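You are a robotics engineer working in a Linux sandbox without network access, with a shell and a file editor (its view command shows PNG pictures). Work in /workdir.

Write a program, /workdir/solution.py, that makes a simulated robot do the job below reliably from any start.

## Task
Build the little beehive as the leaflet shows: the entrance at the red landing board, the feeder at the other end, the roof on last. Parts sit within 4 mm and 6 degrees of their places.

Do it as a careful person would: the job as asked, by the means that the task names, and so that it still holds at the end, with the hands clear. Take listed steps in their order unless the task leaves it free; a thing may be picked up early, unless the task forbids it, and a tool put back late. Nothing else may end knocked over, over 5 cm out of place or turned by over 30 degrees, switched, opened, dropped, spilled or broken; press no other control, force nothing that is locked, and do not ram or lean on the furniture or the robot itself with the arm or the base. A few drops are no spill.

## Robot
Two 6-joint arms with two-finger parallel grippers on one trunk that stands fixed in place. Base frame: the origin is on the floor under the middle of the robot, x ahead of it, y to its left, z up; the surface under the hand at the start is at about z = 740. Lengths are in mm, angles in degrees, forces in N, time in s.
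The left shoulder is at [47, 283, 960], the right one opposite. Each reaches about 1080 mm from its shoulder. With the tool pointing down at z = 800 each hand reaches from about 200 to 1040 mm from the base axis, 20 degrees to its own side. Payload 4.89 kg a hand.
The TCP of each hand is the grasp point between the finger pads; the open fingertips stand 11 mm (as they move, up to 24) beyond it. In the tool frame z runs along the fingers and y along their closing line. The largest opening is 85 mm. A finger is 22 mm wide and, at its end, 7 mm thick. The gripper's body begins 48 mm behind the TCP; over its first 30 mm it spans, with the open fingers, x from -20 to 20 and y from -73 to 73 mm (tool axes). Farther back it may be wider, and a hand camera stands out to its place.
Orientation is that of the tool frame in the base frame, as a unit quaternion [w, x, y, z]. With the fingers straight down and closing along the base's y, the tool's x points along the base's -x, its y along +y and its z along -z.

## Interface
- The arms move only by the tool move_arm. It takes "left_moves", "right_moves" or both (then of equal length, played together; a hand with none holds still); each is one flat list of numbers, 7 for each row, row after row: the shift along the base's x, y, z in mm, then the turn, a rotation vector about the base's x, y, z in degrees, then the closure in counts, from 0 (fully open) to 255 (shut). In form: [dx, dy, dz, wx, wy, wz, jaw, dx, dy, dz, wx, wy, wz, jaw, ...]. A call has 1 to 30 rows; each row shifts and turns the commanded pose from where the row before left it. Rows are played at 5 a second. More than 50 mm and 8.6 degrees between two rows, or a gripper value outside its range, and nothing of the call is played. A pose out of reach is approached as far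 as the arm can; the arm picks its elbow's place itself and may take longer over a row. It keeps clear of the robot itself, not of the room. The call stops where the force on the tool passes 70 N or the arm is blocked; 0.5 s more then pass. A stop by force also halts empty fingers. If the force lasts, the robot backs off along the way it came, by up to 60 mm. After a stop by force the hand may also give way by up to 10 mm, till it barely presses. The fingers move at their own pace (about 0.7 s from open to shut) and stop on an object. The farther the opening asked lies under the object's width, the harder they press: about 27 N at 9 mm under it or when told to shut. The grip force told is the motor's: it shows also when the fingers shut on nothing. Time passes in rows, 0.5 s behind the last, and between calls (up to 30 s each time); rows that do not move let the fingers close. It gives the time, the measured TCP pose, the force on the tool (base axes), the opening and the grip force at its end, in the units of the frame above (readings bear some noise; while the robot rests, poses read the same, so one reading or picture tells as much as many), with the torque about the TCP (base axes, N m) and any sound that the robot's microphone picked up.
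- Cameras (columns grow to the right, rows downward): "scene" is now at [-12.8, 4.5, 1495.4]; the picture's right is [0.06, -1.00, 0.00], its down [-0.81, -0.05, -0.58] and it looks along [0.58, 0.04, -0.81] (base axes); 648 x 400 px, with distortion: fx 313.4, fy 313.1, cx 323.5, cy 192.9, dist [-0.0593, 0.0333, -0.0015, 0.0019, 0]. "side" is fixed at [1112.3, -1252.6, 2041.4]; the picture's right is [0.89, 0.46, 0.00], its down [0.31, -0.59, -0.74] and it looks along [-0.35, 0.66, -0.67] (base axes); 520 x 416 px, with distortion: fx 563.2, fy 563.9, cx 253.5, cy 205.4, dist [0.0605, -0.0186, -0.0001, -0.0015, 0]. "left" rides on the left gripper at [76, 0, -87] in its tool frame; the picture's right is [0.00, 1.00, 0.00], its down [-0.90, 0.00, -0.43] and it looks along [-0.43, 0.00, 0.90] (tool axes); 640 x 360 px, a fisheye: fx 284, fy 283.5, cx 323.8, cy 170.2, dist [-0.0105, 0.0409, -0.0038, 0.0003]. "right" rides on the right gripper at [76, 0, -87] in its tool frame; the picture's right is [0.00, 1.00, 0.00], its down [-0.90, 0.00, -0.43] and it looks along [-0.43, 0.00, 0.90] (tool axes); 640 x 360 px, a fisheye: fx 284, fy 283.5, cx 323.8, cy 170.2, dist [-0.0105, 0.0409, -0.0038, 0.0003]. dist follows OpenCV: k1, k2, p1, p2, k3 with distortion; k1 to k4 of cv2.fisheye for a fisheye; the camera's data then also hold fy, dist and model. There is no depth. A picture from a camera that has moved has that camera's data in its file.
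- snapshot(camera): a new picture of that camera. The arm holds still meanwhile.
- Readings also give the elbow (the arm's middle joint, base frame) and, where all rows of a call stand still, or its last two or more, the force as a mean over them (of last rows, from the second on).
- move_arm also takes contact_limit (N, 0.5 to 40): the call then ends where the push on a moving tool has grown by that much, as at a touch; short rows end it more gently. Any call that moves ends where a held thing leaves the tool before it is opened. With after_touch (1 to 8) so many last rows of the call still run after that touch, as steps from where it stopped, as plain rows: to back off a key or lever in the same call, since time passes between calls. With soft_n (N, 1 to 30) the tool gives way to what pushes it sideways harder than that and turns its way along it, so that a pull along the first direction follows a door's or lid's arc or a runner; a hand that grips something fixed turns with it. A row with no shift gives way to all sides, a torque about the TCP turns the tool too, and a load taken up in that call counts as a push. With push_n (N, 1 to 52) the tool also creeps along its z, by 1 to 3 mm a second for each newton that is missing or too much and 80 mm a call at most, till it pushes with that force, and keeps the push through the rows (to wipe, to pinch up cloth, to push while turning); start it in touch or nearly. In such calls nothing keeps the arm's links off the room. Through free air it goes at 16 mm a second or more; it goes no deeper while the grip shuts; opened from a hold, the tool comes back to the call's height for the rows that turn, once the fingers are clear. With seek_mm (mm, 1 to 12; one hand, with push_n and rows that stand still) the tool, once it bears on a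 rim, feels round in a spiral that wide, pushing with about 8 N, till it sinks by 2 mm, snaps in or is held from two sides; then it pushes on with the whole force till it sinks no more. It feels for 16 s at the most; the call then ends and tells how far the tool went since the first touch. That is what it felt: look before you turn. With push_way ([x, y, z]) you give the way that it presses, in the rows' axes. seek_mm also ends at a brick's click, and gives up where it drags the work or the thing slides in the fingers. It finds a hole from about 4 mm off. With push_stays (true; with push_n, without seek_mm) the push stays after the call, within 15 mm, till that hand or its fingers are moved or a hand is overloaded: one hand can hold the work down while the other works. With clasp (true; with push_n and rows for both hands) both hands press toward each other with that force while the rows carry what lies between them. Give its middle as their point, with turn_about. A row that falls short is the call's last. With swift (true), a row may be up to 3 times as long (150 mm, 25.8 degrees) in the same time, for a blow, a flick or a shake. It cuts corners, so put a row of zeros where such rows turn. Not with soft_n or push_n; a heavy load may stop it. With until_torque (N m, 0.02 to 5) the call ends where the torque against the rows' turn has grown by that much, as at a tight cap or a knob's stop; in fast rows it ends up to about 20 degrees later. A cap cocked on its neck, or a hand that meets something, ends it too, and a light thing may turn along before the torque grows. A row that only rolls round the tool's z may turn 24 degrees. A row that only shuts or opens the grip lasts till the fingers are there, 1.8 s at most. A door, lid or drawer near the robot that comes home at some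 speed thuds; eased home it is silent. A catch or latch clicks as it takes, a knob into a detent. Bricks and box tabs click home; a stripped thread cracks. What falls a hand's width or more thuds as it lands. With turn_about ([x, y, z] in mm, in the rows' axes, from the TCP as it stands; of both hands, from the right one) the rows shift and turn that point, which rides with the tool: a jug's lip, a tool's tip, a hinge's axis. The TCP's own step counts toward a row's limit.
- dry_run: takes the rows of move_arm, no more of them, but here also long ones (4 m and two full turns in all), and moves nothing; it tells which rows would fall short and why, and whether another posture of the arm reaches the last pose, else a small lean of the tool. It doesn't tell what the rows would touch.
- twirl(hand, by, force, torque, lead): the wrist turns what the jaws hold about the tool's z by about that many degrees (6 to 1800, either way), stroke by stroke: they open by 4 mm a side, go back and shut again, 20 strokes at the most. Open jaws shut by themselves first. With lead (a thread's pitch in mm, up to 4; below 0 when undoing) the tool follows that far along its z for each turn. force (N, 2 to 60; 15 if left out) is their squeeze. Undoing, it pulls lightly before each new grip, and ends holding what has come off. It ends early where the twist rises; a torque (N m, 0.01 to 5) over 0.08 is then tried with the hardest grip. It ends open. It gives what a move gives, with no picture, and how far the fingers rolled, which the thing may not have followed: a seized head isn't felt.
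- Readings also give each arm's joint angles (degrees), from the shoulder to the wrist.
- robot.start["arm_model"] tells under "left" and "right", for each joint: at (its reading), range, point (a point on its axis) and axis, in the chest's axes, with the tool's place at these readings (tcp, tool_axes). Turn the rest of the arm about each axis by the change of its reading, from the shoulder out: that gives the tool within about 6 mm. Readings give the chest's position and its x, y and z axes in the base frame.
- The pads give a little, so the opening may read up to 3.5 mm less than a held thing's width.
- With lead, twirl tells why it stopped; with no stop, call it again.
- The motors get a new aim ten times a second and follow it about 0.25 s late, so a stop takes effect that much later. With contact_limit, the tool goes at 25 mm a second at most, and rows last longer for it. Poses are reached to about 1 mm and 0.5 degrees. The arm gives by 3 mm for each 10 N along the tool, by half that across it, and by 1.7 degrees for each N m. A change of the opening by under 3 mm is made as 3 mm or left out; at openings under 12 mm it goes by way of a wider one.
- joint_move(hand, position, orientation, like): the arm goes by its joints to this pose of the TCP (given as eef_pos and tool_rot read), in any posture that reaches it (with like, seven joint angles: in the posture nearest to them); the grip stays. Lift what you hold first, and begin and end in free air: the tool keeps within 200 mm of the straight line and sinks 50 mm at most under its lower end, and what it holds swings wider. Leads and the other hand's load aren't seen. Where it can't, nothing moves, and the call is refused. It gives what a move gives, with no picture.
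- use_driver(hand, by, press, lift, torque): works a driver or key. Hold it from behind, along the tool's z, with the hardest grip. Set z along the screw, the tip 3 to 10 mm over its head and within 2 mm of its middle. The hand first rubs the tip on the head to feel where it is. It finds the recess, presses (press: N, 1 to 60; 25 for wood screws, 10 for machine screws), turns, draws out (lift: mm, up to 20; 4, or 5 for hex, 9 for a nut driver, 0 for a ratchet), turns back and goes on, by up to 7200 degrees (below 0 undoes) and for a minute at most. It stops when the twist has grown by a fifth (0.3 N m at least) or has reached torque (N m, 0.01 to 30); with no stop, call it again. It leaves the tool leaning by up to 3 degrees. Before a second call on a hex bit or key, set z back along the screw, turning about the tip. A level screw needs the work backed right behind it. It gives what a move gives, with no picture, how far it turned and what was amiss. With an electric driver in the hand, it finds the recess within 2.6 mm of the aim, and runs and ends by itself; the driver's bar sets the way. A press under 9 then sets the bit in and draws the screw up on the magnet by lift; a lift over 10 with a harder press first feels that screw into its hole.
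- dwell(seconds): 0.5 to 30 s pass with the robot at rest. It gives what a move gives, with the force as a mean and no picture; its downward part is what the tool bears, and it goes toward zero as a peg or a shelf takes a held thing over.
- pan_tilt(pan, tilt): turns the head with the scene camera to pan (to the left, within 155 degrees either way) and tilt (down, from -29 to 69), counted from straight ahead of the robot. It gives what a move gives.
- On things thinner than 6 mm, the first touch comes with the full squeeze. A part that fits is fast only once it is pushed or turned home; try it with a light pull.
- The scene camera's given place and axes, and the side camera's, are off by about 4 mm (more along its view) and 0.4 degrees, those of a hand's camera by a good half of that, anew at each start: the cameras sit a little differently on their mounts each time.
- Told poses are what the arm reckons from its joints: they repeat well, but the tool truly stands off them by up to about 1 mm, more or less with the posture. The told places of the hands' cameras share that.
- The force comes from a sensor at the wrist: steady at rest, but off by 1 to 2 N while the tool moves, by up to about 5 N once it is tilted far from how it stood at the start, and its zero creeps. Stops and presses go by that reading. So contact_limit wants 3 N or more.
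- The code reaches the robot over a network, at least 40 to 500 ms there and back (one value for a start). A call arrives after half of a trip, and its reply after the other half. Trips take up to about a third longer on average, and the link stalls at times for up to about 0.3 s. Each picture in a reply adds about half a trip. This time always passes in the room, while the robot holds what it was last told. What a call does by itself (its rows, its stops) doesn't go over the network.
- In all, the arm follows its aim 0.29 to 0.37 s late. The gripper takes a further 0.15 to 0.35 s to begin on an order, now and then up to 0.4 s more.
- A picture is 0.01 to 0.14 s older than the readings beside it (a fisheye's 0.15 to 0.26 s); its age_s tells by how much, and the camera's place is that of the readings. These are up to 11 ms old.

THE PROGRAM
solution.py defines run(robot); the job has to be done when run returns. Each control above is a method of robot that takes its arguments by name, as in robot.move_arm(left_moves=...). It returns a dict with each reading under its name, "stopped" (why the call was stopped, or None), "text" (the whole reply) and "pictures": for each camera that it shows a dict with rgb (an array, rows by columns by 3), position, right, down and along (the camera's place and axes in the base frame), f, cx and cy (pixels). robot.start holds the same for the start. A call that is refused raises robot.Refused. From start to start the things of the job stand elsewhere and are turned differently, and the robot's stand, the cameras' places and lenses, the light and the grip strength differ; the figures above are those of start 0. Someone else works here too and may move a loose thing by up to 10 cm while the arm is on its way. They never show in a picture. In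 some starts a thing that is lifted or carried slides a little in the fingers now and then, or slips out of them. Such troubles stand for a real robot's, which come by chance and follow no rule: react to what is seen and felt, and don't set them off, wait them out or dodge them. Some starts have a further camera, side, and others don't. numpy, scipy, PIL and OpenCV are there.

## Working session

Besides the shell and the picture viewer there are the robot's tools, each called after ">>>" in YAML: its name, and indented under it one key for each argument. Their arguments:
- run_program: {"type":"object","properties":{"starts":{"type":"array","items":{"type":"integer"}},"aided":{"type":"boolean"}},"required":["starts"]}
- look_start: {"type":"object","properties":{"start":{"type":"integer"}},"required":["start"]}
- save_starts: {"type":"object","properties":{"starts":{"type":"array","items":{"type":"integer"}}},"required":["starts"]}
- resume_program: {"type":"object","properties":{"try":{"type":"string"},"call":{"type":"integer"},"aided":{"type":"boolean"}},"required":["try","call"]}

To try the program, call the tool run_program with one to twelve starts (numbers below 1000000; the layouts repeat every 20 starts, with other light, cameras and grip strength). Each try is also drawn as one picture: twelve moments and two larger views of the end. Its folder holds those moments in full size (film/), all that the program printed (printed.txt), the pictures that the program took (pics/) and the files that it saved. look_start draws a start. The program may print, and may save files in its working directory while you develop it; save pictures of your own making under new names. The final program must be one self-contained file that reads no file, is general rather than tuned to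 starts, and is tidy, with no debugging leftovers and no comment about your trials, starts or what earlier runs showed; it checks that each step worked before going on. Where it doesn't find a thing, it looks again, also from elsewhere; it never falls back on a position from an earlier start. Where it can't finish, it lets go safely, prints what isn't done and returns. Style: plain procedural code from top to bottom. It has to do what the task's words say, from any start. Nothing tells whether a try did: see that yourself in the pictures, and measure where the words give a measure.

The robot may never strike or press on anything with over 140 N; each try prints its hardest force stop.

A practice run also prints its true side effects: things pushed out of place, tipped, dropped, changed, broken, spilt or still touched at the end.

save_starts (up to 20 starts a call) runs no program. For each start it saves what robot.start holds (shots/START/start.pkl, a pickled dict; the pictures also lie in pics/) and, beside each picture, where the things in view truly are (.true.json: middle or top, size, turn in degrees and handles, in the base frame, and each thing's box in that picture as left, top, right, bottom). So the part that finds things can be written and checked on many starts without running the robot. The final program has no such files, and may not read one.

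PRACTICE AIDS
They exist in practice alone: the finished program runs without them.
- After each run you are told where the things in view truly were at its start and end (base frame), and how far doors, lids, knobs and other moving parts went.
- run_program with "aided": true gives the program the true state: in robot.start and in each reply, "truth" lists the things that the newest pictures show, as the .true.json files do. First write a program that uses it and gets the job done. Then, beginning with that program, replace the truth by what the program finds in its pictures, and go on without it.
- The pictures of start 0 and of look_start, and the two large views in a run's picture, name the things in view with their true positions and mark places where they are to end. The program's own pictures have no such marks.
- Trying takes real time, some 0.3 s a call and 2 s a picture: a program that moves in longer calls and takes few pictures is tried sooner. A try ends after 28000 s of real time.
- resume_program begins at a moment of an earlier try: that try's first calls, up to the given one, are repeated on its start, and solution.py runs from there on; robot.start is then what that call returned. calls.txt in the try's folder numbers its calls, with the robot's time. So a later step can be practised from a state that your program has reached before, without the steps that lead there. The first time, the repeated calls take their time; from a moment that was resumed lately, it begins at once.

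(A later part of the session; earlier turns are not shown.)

```bash
cd /workdir; cat src/60_motion.py src/70_plan.py
```

```text
# ---------------------------------------------------------------- moving the arms

HANDS = ("left", "right")
DOWN = turn(y=180)  # fingers down, the camera toward the robot
WIDEST = 85.3
STATE = {}  # the robot, its last reading, the openings last asked for, the hive and the hand at work
THINGS = []  # all that is known to be on the bench or in a hand


def call(name, **arguments):
    """Uses a control of the robot. Gives the reason if it was stopped or refused."""
    try:
        STATE["reading"] = getattr(STATE["robot"], name)(**arguments)
    except STATE["robot"].Refused as refusal:
        return str(refusal) or "refused"
    return STATE["reading"]["stopped"]


def tool_pose(hand):
    w, x, y, z = STATE["reading"][hand + "_tool_rot"]
    pose = shift(*STATE["reading"][hand + "_eef_pos"])
    pose[:3, :3] = Rotation.from_quat([x, y, z, w]).as_matrix()
    return pose


def felt(hand):
    return vec(*STATE["reading"][hand + "_wrist_force"])


def grip_width(hand):
    return STATE["reading"][hand + "_grip_width"]


def arm_posture(hand, joints):
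    """The tool's pose, and the joints' points and axes, at these joint angles."""
    model, chest = STATE["robot"].start["arm_model"][hand], STATE["chest"]
    pose, points, axes = chest, [], []
    for angle, at, point, axis in zip(joints, model["at"], np.array(model["point"]), np.array(model["axis"])):
        points.append(apply(pose, point))
        axes.append(pose[:3, :3] @ axis)
        pose = pose @ shift(*point) @ turn(*(axis * (angle - at))) @ shift(*-point)
    tool = shift(*model["tcp"])
    tool[:3, :3] = Rotation.from_matrix(np.transpose(model["tool_axes"])).as_matrix()
    return pose @ tool, np.array(points), np.array(axes)


def joints_for(hand, goal):
    """The joint angles that give this tool pose in the arm's usual posture, or None."""
    model = STATE["robot"].start["arm_model"][hand]
    joints = vec(*model["at"])
    for _ in range(25):
        tool, points, axes = arm_posture(hand, joints)
        miss = np.r_[goal[:3, 3] - tool[:3, 3], 300 * (goal[:3, 2] - tool[:3, 2])]
        if np.linalg.norm(miss) < 0.3:
            about = axes[-1] @ np.cross(tool[:3, 0], goal[:3, 0])
            joints[-1] = wrap(joints[-1] + np.degrees(np.arctan2(about, tool[:3, 0] @ goal[:3, 0])))
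            return joints
        slopes = np.c_[np.cross(axes, tool[:3, 3] - points), 300 * np.cross(axes, tool[:3, 2])][:-1]
        step = np.degrees(np.linalg.solve(slopes @ slopes.T + 25 * np.eye(len(slopes)), slopes @ miss))
        joints[:-1] += step / max(1, np.abs(step).max() / 20)
    return None


def can_reach(hand, goal, obstacles=()):
    """True if the arm's joints allow this tool pose, and the obstacles leave its forearm and wrist room there."""
    joints = joints_for(hand, goal)
    if joints is None:
        return False
    low, high = np.transpose(STATE["robot"].start["arm_model"][hand]["range"])
    elbow, *wrist = arm_posture(hand, joints)[1][-4:-1]
    links = [(elbow, wrist[0] - elbow), (wrist[0], wrist[1] - wrist[0])]
    return ((((joints > low + 1.5) & (joints < high - 1.5)) | (low == high)).all()
            and all(clearance(shift(*start), MODELS["joint"]["boxes"], obstacles, way) > 0 for start, way in links))


def route(hand, start, goal, step=40.0):
    """Poses along a straight line, eased at both ends. Large turns go the way that the wrist's range allows."""
    way, spin = goal[:3, 3] - start[:3, 3], step_of(goal @ inv(start))[3:]
    parts = np.linspace(0, 1, 41)
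    turns = [turn(*(spin * part)) @ start for part in parts]
    first, last = (joints_for(hand, pose) if np.linalg.norm(spin) > 10 else None for pose in (start, goal))
    if first is not None and last is not None:
        turns = [arm_posture(hand, first + (last - first) * part)[0] for part in parts]
    turns = Rotation.from_matrix([pose[:3, :3] for pose in [start] + turns[1:-1] + [goal]])
    angle = np.degrees((turns[1:] * turns[:-1].inv()).magnitude()).max() * (len(parts) - 1)
    count = int(np.ceil(max(np.linalg.norm(way) / step, angle / 7.5, 1e-6)))
    pace = np.r_[0.5, np.ones(count), 0.4] if count > 1 else np.ones(1)
    along = np.minimum(np.cumsum(pace) / pace.sum(), 1)
    poses = [shift(*(start[:3, 3] + way * part)) for part in along]
    for pose, axes in zip(poses, Slerp(parts, turns)(along).as_matrix()):
        pose[:3, :3] = axes
    return poses


def rows_through(hand, poses):
    """The argument of move_arm or dry_run that takes the tool from where it is through these poses."""
    jaw = np.clip(round(255 * (1 - STATE["opening"][hand] / WIDEST)), 0, 255)
    rows = [np.r_[after[:3, 3] - before[:3, 3], step_of(after @ inv(before))[3:], jaw]
            for before, after in zip([tool_pose(hand)] + poses, poses)]
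    return {hand + "_moves": np.ravel(rows).tolist()}


def play(hand, poses, opening=None, **options):
    """Moves the tool through these poses, one for each row. Gives the reason if it didn't get there."""
    if opening is not None:
        STATE["opening"][hand] = opening
    for first in range(0, len(poses), 30):
        stretch = poses[first:first + 30]
        stopped = call("move_arm", **rows_through(hand, stretch), **options)
        if stopped or distance(tool_pose(hand), stretch[-1]) > 4:
            return stopped or "fell short"
    return None


def move(hand, goals, step=40.0, rest=0, opening=None, **options):
    """Moves straight from goal to goal, then rests for so many rows."""
    poses = [tool_pose(hand)]
    for goal in goals:
        if np.abs(step_of(inv(poses[-1]) @ goal)).max() > 0.01:
            poses += route(hand, poses[-1], goal, step)
    return play(hand, poses[1:] + poses[-1:] * rest, opening, **options)


def set_jaws(hand, opening):
    move(hand, [], rest=4, opening=opening)


def held_by(hand):
    return next((thing for thing in THINGS if thing["hand"] == hand), None)


def clearance(pose, boxes, things, sweep=(0, 0, 0), enough=30.0):
    """The least gap between boxes at a pose, moving by the sweep, and the things that stand on the bench."""
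    sweep, least = vec(*sweep), enough
    radius = np.linalg.norm(np.abs(boxes).max((0, 2))) + np.linalg.norm(sweep) / 2
    for thing in things:
        others = thing["model"]["boxes"]
        if not thing["hand"] and depth_outside(others, apply(inv(thing["pose"]), [pose[:3, 3] + sweep / 2]))[0] < radius + least:
            least = min(least, separation(pose, boxes, thing["pose"], others, sweep))
    return least


def room_around(hand, pose, sweep=(0, 0, 0)):
    """The least gap between the bench's things and the hand with its load."""
    gap, load = clearance(pose, hand_boxes(grip_width(hand)), THINGS, sweep), held_by(hand)
    return min(gap, clearance(pose @ load["pose"], load["model"]["boxes"], THINGS, sweep)) if load else gap


def at_height(pose, z):
    return shift(z=z - pose[2, 3]) @ pose


def cruising_height(hand, start, goal):
    """The height at which the hand and its load clear all that is known between these poses."""
    across = route(hand, start, goal, 25)
    for height in max(start[2, 3], goal[2, 3]) + np.arange(0, 300, 20):
        if all(room_around(hand, at_height(pose, height)) > 20 for pose in across):
            break
    return height


def shoulder_at(hand, pose):
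    """The housing of the arm's shoulder with the tool at this pose, as a list of one or none."""
    joints = joints_for(hand, pose)
    if joints is None:
        return []
    inner, outer = arm_posture(hand, joints)[1][:2]
    return [make_thing("shoulder", shift(*outer) @ turn(z=np.degrees(np.arctan2(*(outer - inner)[1::-1]))))]


def way_out(hand, pose):
    """The stops from this pose to one from which the hand's load can rise past the arm's own shoulder."""
    load, outer = held_by(hand), pose
    while load and clearance(outer @ load["pose"], load["model"]["boxes"], shoulder_at(hand, outer), (0, 0, 250)) < 30:
        outer = shift(20) @ outer
    if outer is pose:
        return [pose]
    height = cruising_height(hand, pose, outer)
    return [pose, at_height(pose, height), at_height(outer, height)]


def within_reach(hand, pose):
    """The pose, drawn toward the shoulder if the arm doesn't reach that far."""
    shoulder = apply(STATE["chest"], STATE["robot"].start["arm_model"][hand]["point"][0])
    inward = unit((shoulder - pose[:3, 3]) * vec(1, 1, 0))
    drawn = [shift(*(inward * way)) @ pose for way in range(0, 200, 20)]
    return next((nearer for nearer in drawn if can_reach(hand, nearer)), pose)


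def travel(hand, goal, opening=None, rest=3):
    """Goes up, across and down to the goal, clear of all that is known."""
    first, last = way_out(hand, tool_pose(hand)), way_out(hand, goal)[::-1]
    height = cruising_height(hand, first[-1], last[0])
    across = [within_reach(hand, at_height(pose, height)) for pose in (first[-1], last[0])]
    return move(hand, first + across + last, 45, rest, opening)


def with_room(pose, boxes):
    """The pose, raised as far as these boxes on it need to have room."""
    for up in range(0, 300, 15):
        if clearance(shift(z=up) @ pose, boxes, THINGS, (0, 0, 200)) > 4:
            break
    return shift(z=up) @ pose


def way_is_clear(hand, start, end):
    """Asks the robot whether the hand gets to the start and on to the end without meeting a limit or the robot itself."""
    poses, height = [tool_pose(hand)], max(start[2, 3], end[2, 3]) + 150
    for goal in (at_height(poses[0], height), at_height(start, height), start,
                 at_height(start, height), at_height(end, height), end):
        poses += route(hand, poses[-1], goal)[::-8][::-1]
    return "fall short" not in STATE["robot"].dry_run(**rows_through(hand, poses[1:]))["text"]


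def look(hand):
    """A view from the camera of a hand at rest."""
    picture = STATE["robot"].snapshot(camera=hand)["pictures"][hand]
    return make_view(hand, picture, STATE["reading"][hand + "_eef_pos"], grip_width(hand))


def begin(robot):
    start = robot.start
    chest = shift(*start["chest position"]) if "chest position" in start else shift(z=960)
    STATE.update(robot=robot, reading=start, chest=chest, working=None, opening={hand: WIDEST for hand in HANDS})
    THINGS.clear()
    for camera in MOUNT:
        MOUNT[camera], GAINS[camera] = np.eye(4), np.ones(3)


# ---------------------------------------------------------------- choosing the hand, the part and the grip

LUG_SEAT = WALL_HEIGHT - NOTCH_DEPTH
STEPS = ([("post", shift(i * HALF_LENGTH, j * HALF_WIDTH) @ turn(z=90 * k)) for k, (i, j) in enumerate(CORNERS)]
         + [("side wall", shift(y=s * HALF_WIDTH)) for s in (-1, 1)]
         + [("plain wall", shift(-HALF_LENGTH) @ turn(z=90)), ("entrance wall", shift(HALF_LENGTH) @ turn(z=90)),
            ("slide", shift(HALF_LENGTH + 7.5) @ turn(z=90)), ("feeder", shift(NOTCHES[0], 0, LUG_SEAT - 85) @ turn(z=90))]
         + [("frame", shift(NOTCHES[k], 0, LUG_SEAT - 83) @ turn(z=90)) for k in (5, 1, 2, 3, 4)]
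         + [("crown board", shift(z=WALL_HEIGHT)), ("cork", shift(z=WALL_HEIGHT - 0.5)), ("roof", shift(z=WALL_HEIGHT - 6.5))])

# For each kind: the height over its seat at which it begins to engage, and the turns that leave it the same.
FITS = {"post": (16, (0,)), "side wall": (110, (0, 180)), "plain wall": (110, (0, 180)), "entrance wall": (110, (0,)),
        "slide": (32, (0,)), "feeder": (NOTCH_DEPTH, (0, 180)), "frame": (NOTCH_DEPTH, (0, 180)),
        "crown board": (9, (0, 180)), "cork": (12.5, (0, 90, 180, 270)), "roof": (30, (0, 180))}
RELEASE = 4.5  # how much wider than a part the fingers open to let it go


def pads_at(point, yaw, tilt=0.0):
    return shift(*point) @ turn(z=yaw) @ turn(y=tilt) @ DOWN


def make_grip(pads, depth, width, play, drop=0.0, cost=0.0, slack=np.inf):
    """A hold on a part: the pads meet it over this depth round their pose, and come in with play on each side of its
    width. With drop, the part is let go that far over its seat, because the fingers have no room lower down. A part
    that slides in the fingers by more than the slack is taken anew. The hand comes from so far back."""
    pose = pads @ shift(z=depth / 2 - tip_reach(width))
    return {"pads": pads, "pose": pose, "approach": pose, "swing": [], "depth": depth, "width": width,
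            "opening": width + 2 * play, "drop": drop, "cost": cost, "slack": slack, "back": max(45, depth + 17)}


def grips_of(kind):
    """The holds with which a part of this kind can be fitted."""
    if kind == "post":
        return ([make_grip(pads_at((0, 0, WALL_HEIGHT - depth / 2), yaw), depth, 28, 7, cost=cost)
                 for depth, cost in ((40, 0), (28, 2)) for yaw in (0, 90, 180, 270)]
                + [make_grip(pads_at((0, 0, 92), yaw, tilt), 14, 28, 5, cost=8 + abs(tilt) / 30)
                   for yaw in (0, 90, 180, 270) for tilt in (-45, -30, 30, 45)])
    if kind == "slide":
        return [make_grip(pads_at((0, -16.5, 38.5), 90, -tilt), 15, 14, 3.5, cost=tilt / 20) for tilt in (11, 14, 17, 20)]
    if kind == "feeder":
        return [make_grip(pads_at((0, s * 10.5, 94 - depth / 2), yaw), depth, 3, 2.8, cost=cost)
                for depth, cost in ((32, 0), (24, 2)) for s in (-1, 1) for yaw in (0, 180)]
    if kind == "frame":
        return [make_grip(pads_at((0, 0, 92 - depth / 2), yaw), depth, 16, 3, drop, cost=drop)
                for depth, drop in ((18, 0), (10.5, 5.5)) for yaw in (0, 180)]
    if kind == "crown board":
        return [make_grip(pads_at((s * 52, 0, 17), yaw, tilt), 14 - abs(tilt) / 3, 14, 7, cost=abs(tilt) / 5)
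                for s in (-1, 1) for yaw in (90, 270) for tilt in (0, -15, 15)]
    if kind == "cork":
        return [make_grip(pads_at((0, 0, 17), yaw, tilt), 11, 38, 6, cost=abs(tilt) / 10)
                for yaw in range(0, 360, 30) for tilt in (0, 20)]
    if kind == "roof":
        return [make_grip(pads_at((0, 0, 49), yaw, tilt), 19 - abs(tilt) / 3, 20, 7, cost=abs(tilt) / 5)
                for yaw in (0, 180) for tilt in (0, -15, 15)]
    aside = 72 if kind == "side wall" else 40
    grips = [make_grip(pads_at((x, 0, WALL_HEIGHT - depth / 2), yaw), depth, 10, 6, cost=cost + abs(x) / 6, slack=depth - 14)
             for depth, cost in ((42, 0), (32, 2), (24, 4)) for yaw in (0, 180) for x in (0, -aside, aside)]
    return grips + slanted_grips(kind, grips)


def edge_grips():
    """Holds on the slide's side edges, from behind: for a slide that lies where its tab can't be gripped."""
    return [make_grip(pads_at((0, 0, height), yaw, side * lean), 13, 50, 3.5, drop, cost=lean / 30 + drop / 10)
            for height, drop in ((33, 3), (24, 9)) for yaw, side in ((90, 1), (270, -1))
            for lean in (0, 15, 30, 45, 57, 70)]


def slanted(grip, boxes, slant, side):
    """This hold on a wall that lies flat: the hand comes at a slant and reaches under the rim with one finger.
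    As it rises along the swing, the wall turns about its far rim into line with the fingers."""
    angle, width, rim = np.radians(slant), grip["width"], grip["pads"] @ shift(z=-grip["depth"] / 2)
    length = apply(inv(rim), corners_of(boxes))[:, 2].max()
    reach = (grip["depth"] - width * np.tan(angle)) * np.cos(angle)  # of the fingertips beyond the rim
    gap = (width + reach * np.sin(angle)) / np.cos(angle)
    approach = shift(y=-side * width / 2) @ turn(x=side * slant) @ shift(0, side * gap / 2, reach - tip_reach(gap))
    swing = [rim @ shift(0, side * (length * np.sin(a) + up), length * (1 - np.cos(a))) @ approach
             for a, up in ((0.35 * angle, 0), (0.7 * angle, 0), (angle, 0), (angle, 12))]
    return dict(grip, approach=rim @ approach, swing=swing, opening=gap + 7, cost=grip["cost"] + 6 + slant / 10)


def slanted_grips(kind, grips):
    return [slanted(grip, MODELS[kind]["boxes"], slant, side) for grip in grips for slant in (20, 35, 45, 55)
            for side in (-1, 1) if "wall" in kind and grip["depth"] == 32 and 20 <= grip["opening"] <= 22]


def piece_grips(boxes, axes):
    """Holds across each narrow one of the boxes, with the tool turned to these axes. Those that meet it with
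    little of the pads, or far from the whole's middle, cost more."""
    grips, middle = [], shift(*corners_of(boxes).mean(0))
    for low, high in np.sort(apply(inv(axes), boxes.transpose(0, 2, 1)), 1):
        places = low[0] - 3, low[0] + 8, (low[0] + high[0]) / 2, high[0] - 8, high[0] + 3
        for x, depth, play in product(places, (32, 24, 14, 8.5, 4), (5, 2) if high[1] - low[1] < 40 else ()):
            pads = axes @ shift(x, (low[1] + high[1]) / 2, low[2] + depth / 2)
            patch = min(x + 11, high[0]) - max(x - 11, low[0]), min(depth, high[2] - low[2])
            cost = (40 + distance(pads, middle)) / np.sqrt(np.prod(patch)) + 3 / play
            grips.append(make_grip(pads, depth, high[1] - low[1], play, cost=cost))
    return grips


def rough_grips(part):
    """Holds from above on a part that lies awkwardly, which leave room for the other hand to take it over."""
    def gap_to(pose, boxes, tool, opening):
        return separation(tool, hand_boxes(opening), pose, boxes, -60 * tool[:3, 2])

    kind, grips = part["kind"], []
    boxes = MODELS["post's ends" if kind == "post" else kind]["boxes"]
    for axes in Rotation.create_group("O").as_rotvec(degrees=True):
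        grips += piece_grips(boxes, turn(*axes))
    others = [other for other in grips_of(kind) if not other["swing"]]
    return [grip for grip in grips + slanted_grips(kind, grips)
            if lean_of(part["pose"] @ grip["approach"]) > 120 > lean_of(grip["pose"])
            and gap_to(np.eye(4), boxes, grip["approach"], grip["opening"]) > 1
            and gap_to(np.eye(4), boxes, grip["pose"], grip["width"] + 1) > 0
            and any(gap_to(grip["pose"], hand_boxes(grip["opening"]), other["pose"], other["opening"]) > 8
                    for other in others)]


def loose_parts(kind):
    return [thing for thing in THINGS if thing["kind"] == kind and not thing["hand"]]


def all_but(part):
    return [thing for thing in THINGS if thing is not part]


def unlike(kind):
    return [thing for thing in THINGS if thing["kind"] != kind]


def side_of(hand):
    return 1 if hand == "left" else -1


def other_than(hand):
    return "right" if hand == "left" else "left"


def free_hands():
    return [hand for hand in HANDS if not held_by(hand)]


def awkwardness(pose, opening, back, obstacles):
    """The cost of bringing the hand to this pose: infinite without room, else growing with narrowness and wrist turn."""
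    if lean_of(pose) < 105:
        return np.inf
    boxes, up = hand_boxes(opening), (0, 0, 200)
    gap = min(clearance(start, boxes, obstacles, sweep)
              for start, sweep in ((pose, -back * pose[:3, 2]), (pose, up), (pose @ shift(z=-back), up)))
    return 12 / (gap + 1) + np.linalg.norm(step_of(pose @ inv(DOWN))[3:]) / 180 if gap > 0.3 else np.inf


def crossing(hand, pose):
    """The cost of having the hand's wrist on the other arm's side."""
    return max(0, -side_of(hand) * apply(pose, (0, 0, -250))[1] / 150) ** 2


def ways(parts, grips, base, seats, obstacles, burden):
    """The ways to bring one of the parts to one of the seats on the base, the easiest first: hand, part, grip and seat,
    with the tool's first and last pose. The burden names the hands that may do it, each with a further cost.
    A part that is its own base is only to be lifted."""
    options = []
    for grip in grips:
        holding = grip["approach" if any(part is base for part in parts) else "pose"]
        ends = [shift(z=grip["drop"]) @ base["pose"] @ seat @ holding for seat in seats]
        end_costs = [awkwardness(end, grip["width"] + RELEASE, grip["back"], obstacles) for end in ends]
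        for part in parts:
            start = part["pose"] @ grip["approach"]
            cost = grip["cost"] + awkwardness(start, grip["opening"], grip["back"], all_but(part))
            for hand in burden:
                bother = burden[hand] + 10 * part.get("missed by", []).count(hand)
                options += [(cost + end_cost + bother + crossing(hand, start) + crossing(hand, end),
                             (hand, part, grip, seat), (start, end)) for seat, end, end_cost in zip(seats, ends, end_costs)]
    for cost, option, poses in sorted(options, key=lambda entry: entry[0]):
        if cost < np.inf and all(can_reach(option[0], shift(z=up) @ pose, obstacles) for pose in poses for up in (0, 150)):
            yield option, poses


def choose(parts, grips, base, seats, obstacles, burden=None):
    """The easiest of the ways that the robot finds clear, or None. Its hand becomes the working one."""
    burden = burden or {hand: hand != STATE["working"] for hand in free_hands()}
    return next((option for option, poses in ways(parts, grips, base, seats, obstacles, burden)
                 if take_over(option[0]) and way_is_clear(option[0], *poses)), None)
```

```bash
cd /workdir; cat src/75_survey.py
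```

```text
# ---------------------------------------------------------------- surveying the bench

def table_height():
    return STATE["hive"]["pose"][2, 3] - FLOOR_HEIGHT


def over_hive(x, y, z):
    return shift(*(STATE["hive"]["pose"][:3, 3] + vec(x, y, z)))


def park(hand):
    """Moves the hand aside, by its joints if the straight way fails. True if it got there."""
    goal = shift(430, side_of(hand) * 600, table_height() + 340) @ DOWN
    if travel(hand, goal, rest=0):
        call("joint_move", hand=hand, position=goal[:3, 3].tolist(), orientation=[0, 0, 1, 0],
             like=list(STATE["robot"].start["arm_model"][hand]["at"]))
    return distance(tool_pose(hand), goal) < 50


def take_over(hand):
    """Makes this hand the working one. False if the other can't move aside."""
    if STATE["working"] in (hand, None) or park(STATE["working"]):
        STATE["working"] = hand
    return STATE["working"] == hand


def looks_from(hand, poses):
    views = []
    for pose in poses if take_over(hand) else []:
        while room_around(hand, pose) < 15:
            pose = shift(z=20) @ pose
        if can_reach(hand, pose) and not travel(hand, pose, None if held_by(hand) else WIDEST):
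            views.append(look(hand))
    return views


def find_floor(views, area, model):
    """The floor board, with what stands on it, found by its red landing board."""
    found = []
    for _, pose in next(proposals(views, MODELS["landing board"], "red", [shift(z=FLOOR_HEIGHT)], area, 2)):
        for yaw in (0, 180):
            hive = dict(make_thing("floor", pose @ turn(z=yaw) @ shift(-153.1)), model=model)
            found.append((fit(hive, views, (6, 6, 0.1, 0.01, 0.01, 3)).mean(), hive))
    support, hive = max(found, key=lambda entry: entry[0], default=(0, None))
    return hive if support > 0.2 else None


def first_sight():
    """Finds the floor board with the head's camera, turning the head if need be."""
    picture = STATE["robot"].start["pictures"]["scene"]
    for pan, tilt in ((0, 55), (25, 50), (-25, 50), (0, 40), (0, 68)):
        hive = find_floor([make_view("scene", picture)], ((150, 1000), (-600, 600), 740), MODELS["floor"])
        if hive:
            return hive
        call("pan_tilt", pan=pan, tilt=tilt)
        picture = STATE["robot"].snapshot(camera="scene")["pictures"]["scene"]
    return None


def bench_poses(hand, turned=0):
    places = ((-110, 340), (70, 340), (70, 100), (-110, 100))
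    return [over_hive(x, side_of(hand) * y, 310) @ turn(z=turned * side_of(hand)) @ DOWN for x, y in places]


def bench_area():
    x, y = STATE["hive"]["pose"][:2, 3]
    return (x - 260, x + 330), (y - 580, y + 580), table_height()


def survey_with(hand):
    """Views of the hand's half of the bench. Its camera is calibrated on the floor board."""
    hive, side = STATE["hive"], side_of(hand)
    for _ in range(3):
        views = looks_from(hand, bench_poses(hand))
        close = looks_from(hand, [over_hive(0, 0, 170) @ turn(z=side * yaw) @ turn(y=tilt) @ DOWN
                                  for yaw, tilt in ((90, 0), (90, 25), (0, 20), (-90, 25), (-90, 0))])
        MOUNT[hand] = np.eye(4)
        fit(hive, views + close, (8, 8, 3, 0.01, 0.01, 1.5))
        calibrate(views + close, [hive])
        hive.update({"pose": upright(hive["pose"]), "measured by": hand})
        if all(fit(dict(hive), [view], (0.5, 0.5, 0.5, 0, 0, 0.2)).mean() > 0.3 for view in close):
            break
        hive.update(find_floor(close[-2:], bench_area(), hive["model"]) or {})
    balance_colours(views + close, hive)
    return views + close[1::2]


def survey():
    """Finds the leaflet, the parts and their racks."""
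    for hand in HANDS:
        move(hand, [at_height(tool_pose(hand), max(tool_pose(hand)[2, 3], STATE["hive"]["pose"][2, 3] + 310))])
        park(hand)
    views = survey_with("right") + survey_with("left")
    THINGS.append(make_thing("table", shift(z=table_height())))
    THINGS.extend(find_leaflet(views, bench_area(), THINGS))
    for kind, (count, *_) in KINDS.items():
        parts = find(kind, views, bench_area(), THINGS, count)
        THINGS.extend(parts + racks_of(parts, table_height()))
    THINGS.extend(find_post_rack(loose_parts("post"), views, THINGS))


def looks_around(hand, pose):
    """Close views of the pose's origin from four sides of its z axis."""
    return looks_from(hand, [pose @ turn(z=yaw) @ turn(y=-20) @ DOWN @ shift(z=-140) for yaw in (135, 45, -45, -135)])


def confirmed(kind, part, views):
    """Looks closely at a part. True, and the part is known from then on, if it is one of this kind."""
    middle = middle_of(part)
    hand = max(free_hands(), key=lambda hand: side_of(hand) * middle[1] + 100 * (hand == STATE["working"]))
    THINGS.append(part)
    close = looks_around(hand, shift(*middle))
    THINGS.pop()
    for _ in range(2):
        part = identify(kind, part["pose"], close + nearest_views(views, middle, 1), THINGS, fallen=True)
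    lowest = apply(part["pose"], corners_of(part["model"]["boxes"]))[:, 2].min()
    if part["kind"] != kind or part["match"] < 0.36 or lowest < table_height() - 4:
        return False
    THINGS.append(dict(part, strayed=True))
    return True


def search_for(kind, last_seen=None):
    """Looks for one more part of a kind, first near where it was last seen, then all over the bench."""
    def found_in(area):
        return any(confirmed(kind, part, views) for part in find(kind, views, area, THINGS, 4, fallen=True))

    hands, views = sorted(free_hands(), key=lambda hand: hand != STATE["working"]), []
    if last_seen is not None:
        x, y = last_seen[:2, 3]
        above = at_height(shift(max(x, STATE["hive"]["pose"][0, 3] - 110), y), table_height() + 320)
        views += looks_from(hands[0], [above @ turn(z=yaw) @ DOWN for yaw in (70, 0, -70)])
        if found_in(((x - 200, x + 200), (y - 200, y + 200), table_height())):
            return True
    for turned in (0, 60):
        for hand in hands:
            views += looks_from(hand, bench_poses(hand, turned))
        if found_in(bench_area()):
            return True
    return False


def best_fit(thing, poses, views, spread, pivot=np.eye(4)):
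    """The support and the pose of the best among the fits that begin at these poses."""
    trials = [dict(thing, pose=pose) for pose in poses]
    supports = [fit(trial, views, spread, all_but(thing), pivot).mean() for trial in trials]
    return max(supports), trials[np.argmax(supports)]["pose"]


def adjust(base, views):
    """Corrects the pose of the hive or of a rack. False if the views show that it isn't about there."""
    support, pose = best_fit(base, [base["pose"]], views, (1.2, 1.2, 0.1, 0.01, 0.01, 0.3))
    far_support, far_pose = best_fit(base, [base["pose"]], views, (6, 6, 0.1, 0.01, 0.01, 2))
    if far_support > support + 0.08:
        support, pose = far_support, far_pose
    if support > 0.28:
        base["pose"] = pose
    return support > 0.28 or support == 0


def measure_hive(hand):
    """Each arm reckons its poses a little differently, so the hand measures the hive for itself."""
    hive = STATE["hive"]
    if hive["measured by"] == hand:
        return
    for height in max(hive["model"]["boxes"][:, 2].max() + 90, 170), 320, 320:
        views = looks_from(hand, [over_hive(0, 0, height) @ turn(z=yaw) @ DOWN for yaw in (90, -90)])
        if adjust(hive, views):
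            fit(hive, views, (0.5, 0.5, 0.7, 0.01, 0.01, 0.2), THINGS, search=False)
            break
        hive.update(find_floor(views, bench_area(), hive["model"]) or {})
    hive["measured by"] = hand
```

```bash
cd /workdir; cat src/80_job.py
```

```text
# ---------------------------------------------------------------- taking and fitting a part

# The offsets of the tries at a seat, along the fingers' closing line and across it.
TRIALS = ((0, 0), (0, 0), (1.5, 0), (-1.5, 0), (0, 1.5), (0, -1.5), (0, 3), (0, -3))


def is_holding(hand, grip):
    return max(grip["width"] - 4.5, 0.5) < grip_width(hand) < grip["width"] + 3


def is_firm(part):
    grip = part["grip"]
    return is_holding(part["hand"], grip) and distance(part["pose"], inv(grip["pose"])) < grip["slack"]


def lose(part):
    """Forgets a part that is no longer where it was, and looks for it again."""
    last_seen = tool_pose(part["hand"]) @ part["pose"] if part["hand"] else part["pose"]
    THINGS[:] = all_but(part)
    search_for(part["kind"], last_seen)


def standoff(pose, grip):
    """Where the open hand stands to look at what it grips at this pose."""
    return with_room(pose @ shift(z=-grip["back"]), hand_boxes(WIDEST))


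def grasp(hand, part, grip):
    """Looks at the part from the hand's standoff and grips it. True if it is held."""
    lean = 1.5 if lean_of(part["pose"]) > 1.5 or part["kind"] == "slide" else 0.1
    height = 1.5 if loose_parts("hand") else 0.3
    measure(part, [look(hand)], (1.5, height, lean, 1), THINGS)
    if part["match"] <= 0.25:
        return False
    goal = part["pose"] @ grip["approach"]
    set_jaws(hand, grip["opening"])
    near = [goal @ shift(z=-grip["back"]), goal @ shift(z=-grip["depth"] - 4)]
    if not (move(hand, near, 25, 2) or move(hand, [goal], 4, 2, contact_limit=6)):
        x, _, z = (inv(tool_pose(hand)) @ goal)[:3, 3]
        set_jaws(hand, 0)
        move(hand, [part["pose"] @ pose for pose in grip["swing"]], 5, contact_limit=20)
        if is_holding(hand, grip):
            part.update(hand=hand, grip=grip, support=0, pose=shift(x, 0, z) @ inv(grip["pose"]))
            return True
        set_jaws(hand, grip["opening"])
    move(hand, near[:1], 15)
    return False


def take(hand, part, grip):
    """Goes to the part, grips it and lifts it. True if it is held."""
    if travel(hand, standoff(part["pose"] @ grip["approach"], grip), WIDEST):
        part.setdefault("missed by", []).append(hand)
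        return False
    if not grasp(hand, part, grip):
        lose(part)
        return False
    part["home"] = tool_pose(hand) @ part["pose"]
    move(hand, [shift(z=25) @ tool_pose(hand)], 10, 1)
    return True


def measure_held(part, view):
    """Measures the part in the fingers. It lies as before, unless the view clearly shows that it has slid down or
    aside, or swung about the pads. The slide shows too few edges to tell more than the first."""
    def better(best, start, moves, spread, margin):
        support, pose = best_fit(part, [pads @ move @ inv(pads) @ start for move in moves], [view], spread, inv(start) @ pads)
        return (support, pose) if support > best[0] + margin else best

    gripped, depth = inv(part["grip"]["pose"]), part["grip"]["depth"]
    pads = view["tool"] @ gripped @ part["grip"]["pads"]
    pads = inv(view["tool"]) @ shift(*pads[:3, 3]) @ turn(z=yaw_of(pads @ turn(z=90)) - 90)
    best = better((0, part["pose"]), part["pose"], [shift()], (0.3, 0.3, 0.4, 0.15, 0.3, 0.2), 0)
    best = better(best, gripped, [shift(z=-way) for way in np.arange(0, depth - 1, 4)], (0.3, 0.3, 1.2, 0.15, 0.4, 0.2), 0.07)
    if part["kind"] != "slide":
        if best[0] < max(0.3, part["support"] - 0.12):
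            best = better(best, best[1], [turn(y=angle) for angle in range(-36, 37, 4)], (1.5, 0.4, 3, 0.4, 1.5, 0.4), 0.15)
        best = better(best, best[1], [shift(way) for way in (-9, -4, 4, 9)], (1.5, 0.3, 1.5, 0.15, 0.6, 0.2), 0.13)
    part["support"], part["pose"] = best


def sight(part, base):
    """Measures the part in the fingers and the base below it. False if the base isn't there."""
    view = look(part["hand"])
    if is_holding(part["hand"], part["grip"]):
        measure_held(part, view)
    return adjust(base, [view])


def off_seat(part, base, seat):
    """How high the held part stands over its seat, and how far it leans from there."""
    pose, home = tool_pose(part["hand"]) @ part["pose"], base["pose"] @ seat
    return pose[2, 3] - home[2, 3], lean_of(pose @ inv(home))


def lower(part, base, seat, entry):
    """Brings the held part over its seat and lowers it there by feel. True once it is in."""
    def tool_at(height, x=0.0, y=0.0):
        return shift(z=height) @ base["pose"] @ seat @ shift(x, y) @ inv(part["pose"])

    hand, drop, closing = part["hand"], part["grip"]["drop"], yaw_of(part["grip"]["pads"] @ turn(z=90))
    off_wall = -12 if part["kind"] == "slide" and base is STATE["hive"] else 0
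    top = base["model"]["boxes"][:, 2].max() - apply(seat, corners_of(part["model"]["boxes"]))[:, 2].min()
    travel(hand, tool_at(max(top, entry) + 30, y=off_wall))
    if not sight(part, base):
        return False
    for offset in TRIALS @ turn(z=closing)[:2, :2].T:
        if is_firm(part):
            move(hand, [tool_at(entry + 12, y=off_wall / 2)], 10, 3, contact_limit=8)
            sight(part, base)
        if not is_firm(part):
            break
        move(hand, [tool_at(entry + 4, *offset)], 4, 2, contact_limit=8)
        move(hand, [tool_at(max(entry - 10, drop), *offset)], 1.5, 2, contact_limit=8)
        sight(part, base)
        height, lean = off_seat(part, base, seat)
        if is_holding(hand, part["grip"]) and height < max(entry - 5, drop + 2) and lean < 3:
            for force in (10, 18, 28):
                if height > drop + 8:
                    move(hand, [tool_at(drop + 4, *offset)], 5, contact_limit=force)
                move(hand, [tool_at(drop or -3, *offset)], 1.5, contact_limit=force)
                height, lean = off_seat(part, base, seat)
                if not drop + 2 <= height < drop + 10:
                    break
            if height < drop + 10:
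                return True
        move(hand, [shift(z=max(entry + 18 - height, 3)) @ tool_pose(hand)], 10)
    return False


def let_go(part):
    hand, grip, gripping = part["hand"], part["grip"], tool_pose(part["hand"])
    part.update(hand=None, pose=gripping @ part["pose"])
    set_jaws(hand, grip["width"] + RELEASE)
    move(hand, [gripping @ shift(z=-grip["back"]), standoff(gripping, grip)], 10)
    set_jaws(hand, WIDEST)


def put_back(part):
    """Sets a part that doesn't go in down where it was taken from."""
    hand, home = part["hand"], part["home"] @ inv(part["pose"])
    travel(hand, shift(z=100) @ home)
    move(hand, [shift(z=-2) @ home], 3, contact_limit=6)
    let_go(part)


def sits(part, base, seat, entry, views):
    """Checks in the views that the part is in its place: no higher or leaning pose may suit it clearly better."""
    part["pose"] = base["pose"] @ seat
    adjust(base, views)
    home, middle = base["pose"] @ seat, shift(*centre_of(part["model"]))
    support, part["pose"] = best_fit(part, [home], views, (0.8, 0.5, 0.7, 0.1, 0.2, 0.3), middle)
    amiss = [shift(z=up) @ home @ turn(y=tilt) for up in np.arange(6, min(entry, 30) + 4, 5) for tilt in (-4, 0, 4)]
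    amiss_support, amiss_pose = best_fit(part, amiss, views, (0.8, 0.5, 1.5, 0.1, 1.2, 0.3), middle)
    if amiss_support > support + 0.1:
        support, part["pose"] = amiss_support, amiss_pose
    part["match"] = support * min(1.0, colour_share(part, KINDS[part["kind"]][1], views, THINGS) / 0.4)
    return part["match"] > 0.2 and distance(part["pose"], home) < 3.5


def deliver(part, base, seat, entry):
    """Fits the held part into its seat, lets go and checks it. True if it sits there."""
    hand = part["hand"]
    if not take_over(hand):
        return False
    for _ in range(2):
        if lower(part, base, seat, entry):
            let_go(part)
            view = look(hand)
            if sits(part, base, seat, entry, [view]) or sits(part, base, seat, entry, [view] + looks_around(hand, shift(*middle_of(part)))):
                return True
            if part["match"] <= 0.2:
                lose(part)
            return False
        if not is_holding(hand, part["grip"]):
            lose(part)
            return False
        if not is_firm(part):
            break
        STATE["hive"]["measured by"] = None
        measure_hive(hand)
    put_back(part)
    return False


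def join_hive(part, seat):
    """Makes the seated part a piece of the hive's model."""
    hive, model = STATE["hive"], part["model"]
    ends = np.stack([apply(seat, model["boxes"][:, :, i]) for i in (0, 1)], 2)
    edges = np.c_[apply(seat, model["edges"][:, :3]), model["edges"][:, 3:] @ seat[:3, :3].T]
    hive["model"] = {"boxes": np.vstack([hive["model"]["boxes"], np.sort(ends, 2)]),
                     "edges": np.vstack([hive["model"]["edges"], edges])}
    THINGS[:] = all_but(part)


# ---------------------------------------------------------------- passing a part from hand to hand

def hold_out(part, tool):
    """Makes the held part and its hand count as things that stand still, with the tool at this pose."""
    THINGS.append({"kind": "hand", "model": shape([], plain=hand_boxes(part["grip"]["opening"])), "pose": tool, "hand": None})
    part.update(hand=None, pose=tool @ part["pose"])


def hold_on(part, hand):
    """Makes the part that was held out count as held by this hand again."""
    part.update(hand=hand, pose=inv(THINGS.pop()["pose"]) @ part["pose"])


def way_to_accept(hand, part, seats):
    """The grip and the seat with which the hand can best take the part that is held out to it, or None."""
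    grips = [grip for grip in grips_of(part["kind"]) if not grip["swing"]]
    found = ways([part], grips, STATE["hive"], seats, [STATE["hive"]], {hand: 0})
    return next(((grip, seat) for (_, _, grip, seat), _ in found), None)


def meeting_pose(part, seats):
    """The tool pose in which the hand best holds the top of its part out to the other hand, or None."""
    giver, side = part["hand"], side_of(part["hand"])
    poses = [shift(520, 0, table_height() + 380) @ turn(z=yaw) @ turn(x=side * tilt) @ turn(z=roll)
             @ shift(*-centre_of(part["model"])) @ inv(part["pose"])
             for tilt, yaw, roll in product((45, 20, 70), (0, -30, 30), range(0, 360, 30))]
    for pose in sorted(poses, key=lambda pose: side * pose[1, 2] + pose[2, 2]):
        if side * pose[1, 2] < -0.45 and can_reach(giver, pose, THINGS) and room_around(giver, pose) > 15:
            hold_out(part, pose)
            way = way_to_accept(other_than(giver), part, seats)
            hold_on(part, giver)
            if way:
                return pose
    return None


def accept(hand, part, seats):
    """Measures the part that is held out, which may have swung about the pads, and grips it. Gives its seat, or None."""
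    pads = inv(part["pose"]) @ THINGS[-1]["pose"] @ inv(part["grip"]["pose"]) @ part["grip"]["pads"]
    views = looks_around(hand, part["pose"] @ shift(z=part["model"]["boxes"][:, 2].max()))
    swung = [dict(part, pose=part["pose"] @ pads @ turn(y=angle) @ inv(pads)) for angle in range(-90, 91, 6)]
    part["pose"] = max(swung, key=lambda trial: (fit(trial, views, (4, 1.5, 5, 1, 2.5, 1), all_but(part), pads) - 0.27).sum())["pose"]
    way = views and way_to_accept(hand, part, seats)
    if way and not travel(hand, standoff(part["pose"] @ way[0]["pose"], way[0]), WIDEST) and grasp(hand, part, way[0]):
        return way[1]
    return None


def withdraw(hand):
    move(hand, [tool_pose(hand) @ shift(z=-90)], 15)
    park(hand)


def hand_over(part, seats):
    """Passes the held part to the other hand, in a grip that suits one of the seats. Gives that seat, or None."""
    giver, taker, grip = part["hand"], other_than(part["hand"]), part["grip"]
    for _ in range(3):
        pose = meeting_pose(part, seats)
        if pose is None or travel(giver, pose) or not is_holding(giver, grip):
            break
        hold_out(part, tool_pose(giver))
        STATE["working"] = taker
        seat = accept(taker, part, seats)
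        if seat is not None:
            THINGS.pop()
            set_jaws(giver, grip["opening"])
            withdraw(giver)
            part["home"] = with_room(at_height(shift(*part["home"][:3, 3]), table_height() + 20), part["model"]["boxes"])
            return seat
        withdraw(taker)
        hold_on(part, giver)
        STATE["working"] = giver
    (put_back if is_holding(giver, grip) else lose)(part)
    return None


# ---------------------------------------------------------------- the job

def lying_slides():
    return [slide for slide in loose_parts("slide") if lean_of(slide["pose"]) > 10]


def pick_up_slide():
    """A lying slide can only be taken by its edges. Takes it so, on its way to the holder where it will stand."""
    for rack in loose_parts("post rack"):
        for _ in range(3):
            obstacles = [thing for thing in THINGS if thing["kind"] not in ("post", "slide")]
            burden = {hand: sum(crossing(other_than(hand), post["pose"]) for post in loose_parts("post"))
                      for hand in free_hands()}
            option = choose(lying_slides(), edge_grips(), rack, [turn(z=90), turn(z=-90)], obstacles, burden)
            if option:
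                hand, slide, grip, slide["seat"] = option
                take(hand, slide, grip)


def stand_slide():
    """Stands a slide that is held by its edges in its holder."""
    for slide in [thing for thing in THINGS if thing["hand"]]:
        if deliver(slide, loose_parts("post rack")[0], slide["seat"], 20):
            slide["pose"] = slide["pose"] @ turn(x=3.5)  # it leans toward its tab


def free_both_hands():
    for part in [thing for thing in THINGS if thing["hand"]]:
        if take_over(part["hand"]):
            put_back(part)


def fetch(parts, seats):
    """Brings one of the parts into a hand that can fit it, if need be by way of the other hand.
    Gives the part and the seat that suits its grip, or None."""
    hive, part = STATE["hive"], parts[0]
    option = choose(parts, grips_of(part["kind"]), hive, seats, unlike(part["kind"]))
    if option:
        hand, part, grip, seat = option
        measure_hive(hand)
        return (part, seat) if take(hand, part, grip) else None
    free_both_hands()
    option = choose([part], rough_grips(part), part, [shift()], all_but(part))
    if option:
        hand, _, grip, _ = option
        measure_hive(other_than(hand))
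        seat = hand_over(part, seats) if take_over(hand) and take(hand, part, grip) else None
        return None if seat is None else (part, seat)
    if not part.pop("strayed", False):
        lose(part)
    return None


def fit_part(kind, seat):
    """Fits a part of this kind into its seat in the hive, trying anew after each mishap. True if it sits there."""
    hive, (entry, turns) = STATE["hive"], FITS[kind]
    for _ in range(9):
        if kind == "slide":
            pick_up_slide()
        if kind != "post":
            stand_slide()
        if not loose_parts(kind) and not search_for(kind):
            return False
        parts = loose_parts(kind)
        in_the_way = [part for part in parts if distance(part["pose"], hive["pose"] @ seat) < 60]
        strays = [part for part in parts if part.get("strayed")]
        held = fetch(in_the_way or strays or parts, [seat @ turn(z=yaw) for yaw in turns])
        if held and deliver(held[0], hive, held[1], entry):
            join_hive(*held)
            return True
        hive["measured by"] = None
    return False


def build_hive():
    """Works through the leaflet's steps. Gives those that are left undone."""
    STATE["hive"] = first_sight()
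    if not STATE["hive"]:
        return STEPS
    THINGS.append(STATE["hive"])
    survey()
    pick_up_slide()
    done = 0
    while done < len(STEPS) and fit_part(*STEPS[done]):
        done += 1
    free_both_hands()
    park(STATE["working"])
    return STEPS[done:]


def run(robot):
    begin(robot)
    left = build_hive()
    print("Not fitted: " + ", ".join(kind for kind, _ in left) if left else "The hive is built.")
```

```bash
cd /workdir; cat dev/tail.py dev/x6.py dev/x6a.py dev/x6b.py dev/ev.py dev/tr.py
```

```text
# ---- development hooks
import pickle as _pk, time as _time, traceback as _tb
np.set_printoptions(suppress=True, precision=2, linewidth=170)
def fmt(T): return np.round(np.r_[T[:3, 3], Rotation.from_matrix(T[:3, :3]).as_euler('xyz', degrees=True)], 1).tolist()
def _r(v, n=1): return np.round(np.array(v, float), n).tolist()
_LOG = open('log.txt', 'a'); _D = [0]; _N = [0]; _C = [0]; _T0 = _time.time()
def log(*a): print('%6.1f' % STATE.get('reading', {}).get('clock', 0), ' ' * _D[0], *a, file=_LOG, flush=True)
_look = look
_TR = [None]
def look(hand):
    r = STATE["robot"].snapshot(camera=hand); _TR[0] = r.get('truth')
    v = make_view(hand, r["pictures"][hand], STATE["reading"][hand + "_eef_pos"], grip_width(hand)); _C[0] += 1
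    _N[0] += 1
    keep = {k: v[k] for k in ('camera', 'told', 'tool', 'opening', 'focal', 'centre', 'dist', 'fisheye')}
    _pk.dump(dict(view=keep, png=cv2.imencode('.png', v['raw'])[1], mount=dict(MOUNT), gains=dict(GAINS), things=[{k: t[k] for k in t if k != 'model' or t['model'] is not MODELS.get(t['kind'])} for t in THINGS], clock=STATE['reading'].get('clock'), truth=_TR[0]), open('view%03d.pkl' % _N[0], 'wb'))
    v['n'] = _N[0]
    p = held_by(hand); x = ''
    if p and _TR[0]:
        P = tool_pose(hand) @ p['pose']; c = apply(P, centre_of(p['model'])); t = min(_TR[0], key=lambda t: np.linalg.norm(c - t['centre']))
        x = 'TRUE %s off %s yaw %s tilt %s' % (t['name'], _r(t['centre'] - c), _r(wrap(t['yaw'] - yaw_of(P))), t['tilt'])
    log('LOOK', _N[0], hand, x)
    return v
_make_view = make_view
def make_view(camera, picture, *a, **k):
    v = _make_view(camera, picture, *a, **k); v['raw'] = picture['rgb']; return v
_call = call; _A = [None]
def call(name, **a):
    for h in HANDS:
        if h + '_moves' in a:
            _A[0] = tool_pose(h)
            for r in np.reshape(a[h + '_moves'], (-1, 7)):
                p = _A[0][:3, 3] + r[:3]; _A[0] = turn(*r[3:6]) @ _A[0]; _A[0][:3, 3] = p
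    st = _call(name, **a); _C[0] += 1
    for h in HANDS:
        if h + '_moves' in a:
            R = STATE['reading']; T = tool_pose(h); A = _A[0]
            log('.', _C[0], h[0], len(a[h + '_moves']) // 7, 'cl%s' % a['contact_limit'] if 'contact_limit' in a else '', _r(T[:3, 3]), 'err', _r(T[:3, 3] - A[:3, 3]), _r(step_of(T @ inv(A))[3:]), 'F', _r(felt(h)), _r(R[h + '_ft_torque'], 2), 'w', _r(grip_width(h)), _r(R[h + '_grip_force'], 0),
                ('STOP ' + str(st).replace('the force on the tool changed by as much as was asked; the commanded pose now lies on the', '').replace('stopped in ', '')[:(30 if 'as was asked' in str(st) else 300)]) if st else ('SHORT ' + R['text'][R['text'].find('out of reach'):][:200].replace('\n', ' ') if 'out of reach' in R['text'] else ''), *[l[:200] for l in R['text'].split('\n') if 'sound' in l.lower() or 'hear' in l.lower()])
    return st
_fit = fit
def fit(thing, views, spread, others=(), pivot=np.eye(4), search=True):
    p = thing['pose']; s = _fit(thing, views, spread, others, pivot, search)
    if not _Q[0]: log('fit', thing['kind'], thing['hand'] or '', 'd', _r(step_of(inv(p @ pivot) @ thing['pose'] @ pivot), 2), 'sup %.2f n %d' % (s.mean(), len(s)), fmt(thing['pose']))
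    return s
_Q = [0]
def _short(x):
    if isinstance(x, dict): return x.get('kind', 'view') + (str(fmt(x['pose'])) + ('m%.2f' % x['match'] if 'match' in x else '') if 'kind' in x else '') if 'width' not in x else 'grip' + str(fmt(x['pose']))
    if isinstance(x, np.ndarray): return str(fmt(x)) if x.shape == (4, 4) else str(_r(x)) if x.size < 8 else 'array'
    if isinstance(x, (list, tuple)): return '(' + ', '.join(_short(i) for i in x[:6]) + ')'
    if isinstance(x, float): return '%.2f' % x
    return str(x)
def _wrap(name, quiet=False, args=True):
    if name not in globals(): return
    f = globals()[name]
    def g(*a, **k):
        log('>', name, _short(a[:3]) if args else ''); _D[0] += 1; _Q[0] += quiet
        try: r = f(*a, **k)
        finally: _D[0] -= 1; _Q[0] -= quiet
        log('<', name, _short(r), *([_short(a[name != 'sits'] if name != 'confirmed' else THINGS[-1])] if name in ('sits', 'take', 'confirmed', 'grasp') else []))
        return r
    globals()[name] = g
for _n in 'hand_over accept meeting_pose grasp fit_part take lower let_go sits park survey search_for lose put_back measure_hive deliver sight confirmed'.split(): _wrap(_n)
_bf = best_fit
def best_fit(thing, poses, views, spread, pivot=np.eye(4)):
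    _Q[0] += 1
    try: r = _bf(thing, poses, views, spread, pivot)
    finally: _Q[0] -= 1
    log('best', thing['kind'], thing['hand'] or '', len(poses), 'd', _r(step_of(inv(thing['pose'] @ pivot) @ r[1] @ pivot), 1), 'sup %.2f' % r[0])
    return r
for _n in 'find find_leaflet find_floor find_post_rack'.split(): _wrap(_n, True, False)
_wrap('choose', args=False)
_wic = way_is_clear
def way_is_clear(*a):
    r = _wic(*a); _C[0] += 1
    if not r: log('DRY-F', a[0], fmt(a[1]), fmt(a[2]))
    return r
_ho = off_seat
def off_seat(*a):
    r = _ho(*a); log('height %.2f lean %.1f' % r); return r
_run = run
def run(robot):
    try: _run(robot)
    except Exception: log(_tb.format_exc()); raise
    finally: log('END real %.0f cpu %.0f' % (_time.time() - _T0, _time.process_time()))


# ---- forced drops on the way to the seat
_take = take; _TAKEN = {}; _ARMED = [None]
def take(hand, part, grip):
    ok = _take(hand, part, grip); kind = part["kind"]
    if ok and not part.get("strayed"):
        _TAKEN[kind] = _TAKEN.get(kind, 0) + 1
        if _TAKEN[kind] in _DROPS.get(kind, ()): _ARMED[0] = part
    return ok
_play = play
def play(hand, poses, opening=None, **options):
    part = _ARMED[0]
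    if not part or part["hand"] != hand: return _play(hand, poses, opening, **options)
    _ARMED[0] = None
    rng = np.random.default_rng(int(abs(part["home"][0, 3]) * 1000)); n = int(rng.integers(*_ROWS(min(len(poses) - 3, 27)))); w = part["grip"]["width"]
    rows = np.reshape(rows_through(hand, poses[:n + 3])[hand + "_moves"], (-1, 7)); rows[n:, 6] = round(255 * (1 - (w + 2) / WIDEST))
    log("DROP", part["kind"], n, len(poses)); call("move_arm", **{hand + "_moves": rows.ravel().tolist()}); set_jaws(hand, w + 3); set_jaws(hand, 0)
    return "left the tool"
_fp = fit_part
def fit_part(kind, seat):
    ok = _fp(kind, seat)
    if not ok: print("FAILED", kind)
    return True
_ROWS = lambda n: (0, n)
_DROPS = {"feeder": (1,), "frame": (2,), "crown board": (1,), "roof": (1,)}
_DROPS = {"post": (2,), "side wall": (1,), "plain wall": (1,), "entrance wall": (1,)}; STEPS = STEPS[:8]
import sys,re
# events of a run: retries, losses, loose fits adopted
for run in sys.argv[1:]:
    L=open('/workdir/runs/%s/log.txt'%run).read().split('\n'); print('#',run,L[-2][7:]); out=[]; cur=None
    for i,l in enumerate(L):
        t=l[7:].strip()
        if t.startswith('> fit_part'): cur=[t[12:].split(',')[0]+'@'+l[:6].strip()]; out.append(cur)
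        if cur is None: cur=['pre']; out.append(cur)
        if t.startswith('height'): cur.append('h%.1f'%float(t.split()[1])+('/%s'%t.split()[3] if len(t.split())>3 and float(t.split()[3])>1.5 else ''))
        elif t.startswith('DROP'): cur.append('DROP')
        elif t.startswith('< confirmed False'): cur.append('unconf')
        elif t.startswith('< choose None'): cur.append('NOOPT')
        elif t.startswith('> lose'): cur.append('LOSE')
        elif t.startswith('> put_back'): cur.append('PUTBACK')
        elif re.match(r'< (take|sits|sight|lower|search_for) False',t): cur.append(t.split()[1].upper()+'-F')
        elif 'SHORT' in t: cur.append('SHORT')
        elif 'STOP' in t and ' cl' not in t[:20]: cur.append('STOP(%s)'%t.split('STOP')[1][:70])
    print(' | '.join(' '.join(c) for c in out))
import sys,re
# tr.py run t0 t1 [level]: the main lines of a log between two times
run=sys.argv[1]; t0,t1=float(sys.argv[2]),float(sys.argv[3]); lvl=int(sys.argv[4]) if len(sys.argv)>4 else 0
for l in open('/workdir/runs/%s/log.txt'%run):
    try: t=float(l[:6])
    except ValueError: print(l.rstrip()); continue
    s=l[7:].strip()
    if not t0<=t<=t1: continue
    if lvl==0 and not (re.match(r'(< (choose|take|confirmed|sits|lower|search_for|find )|> (fit_part|put_back|set_anew)|DROP|height|DRY)',s) or 'TRUE' in s or ('STOP' in s and ' cl' not in s[:20])): continue
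    if lvl==1 and re.match(r'(fit (rails|notch|post\'s)|best rack|[<>] sight|> (find|choose|lower|deliver|sits|confirmed|lose|take)|< (lose|let_go))',s): continue
    print(l[:6],re.sub(r'\.\d(?=[,\]])','',s).replace(', ',',')[:190])
```

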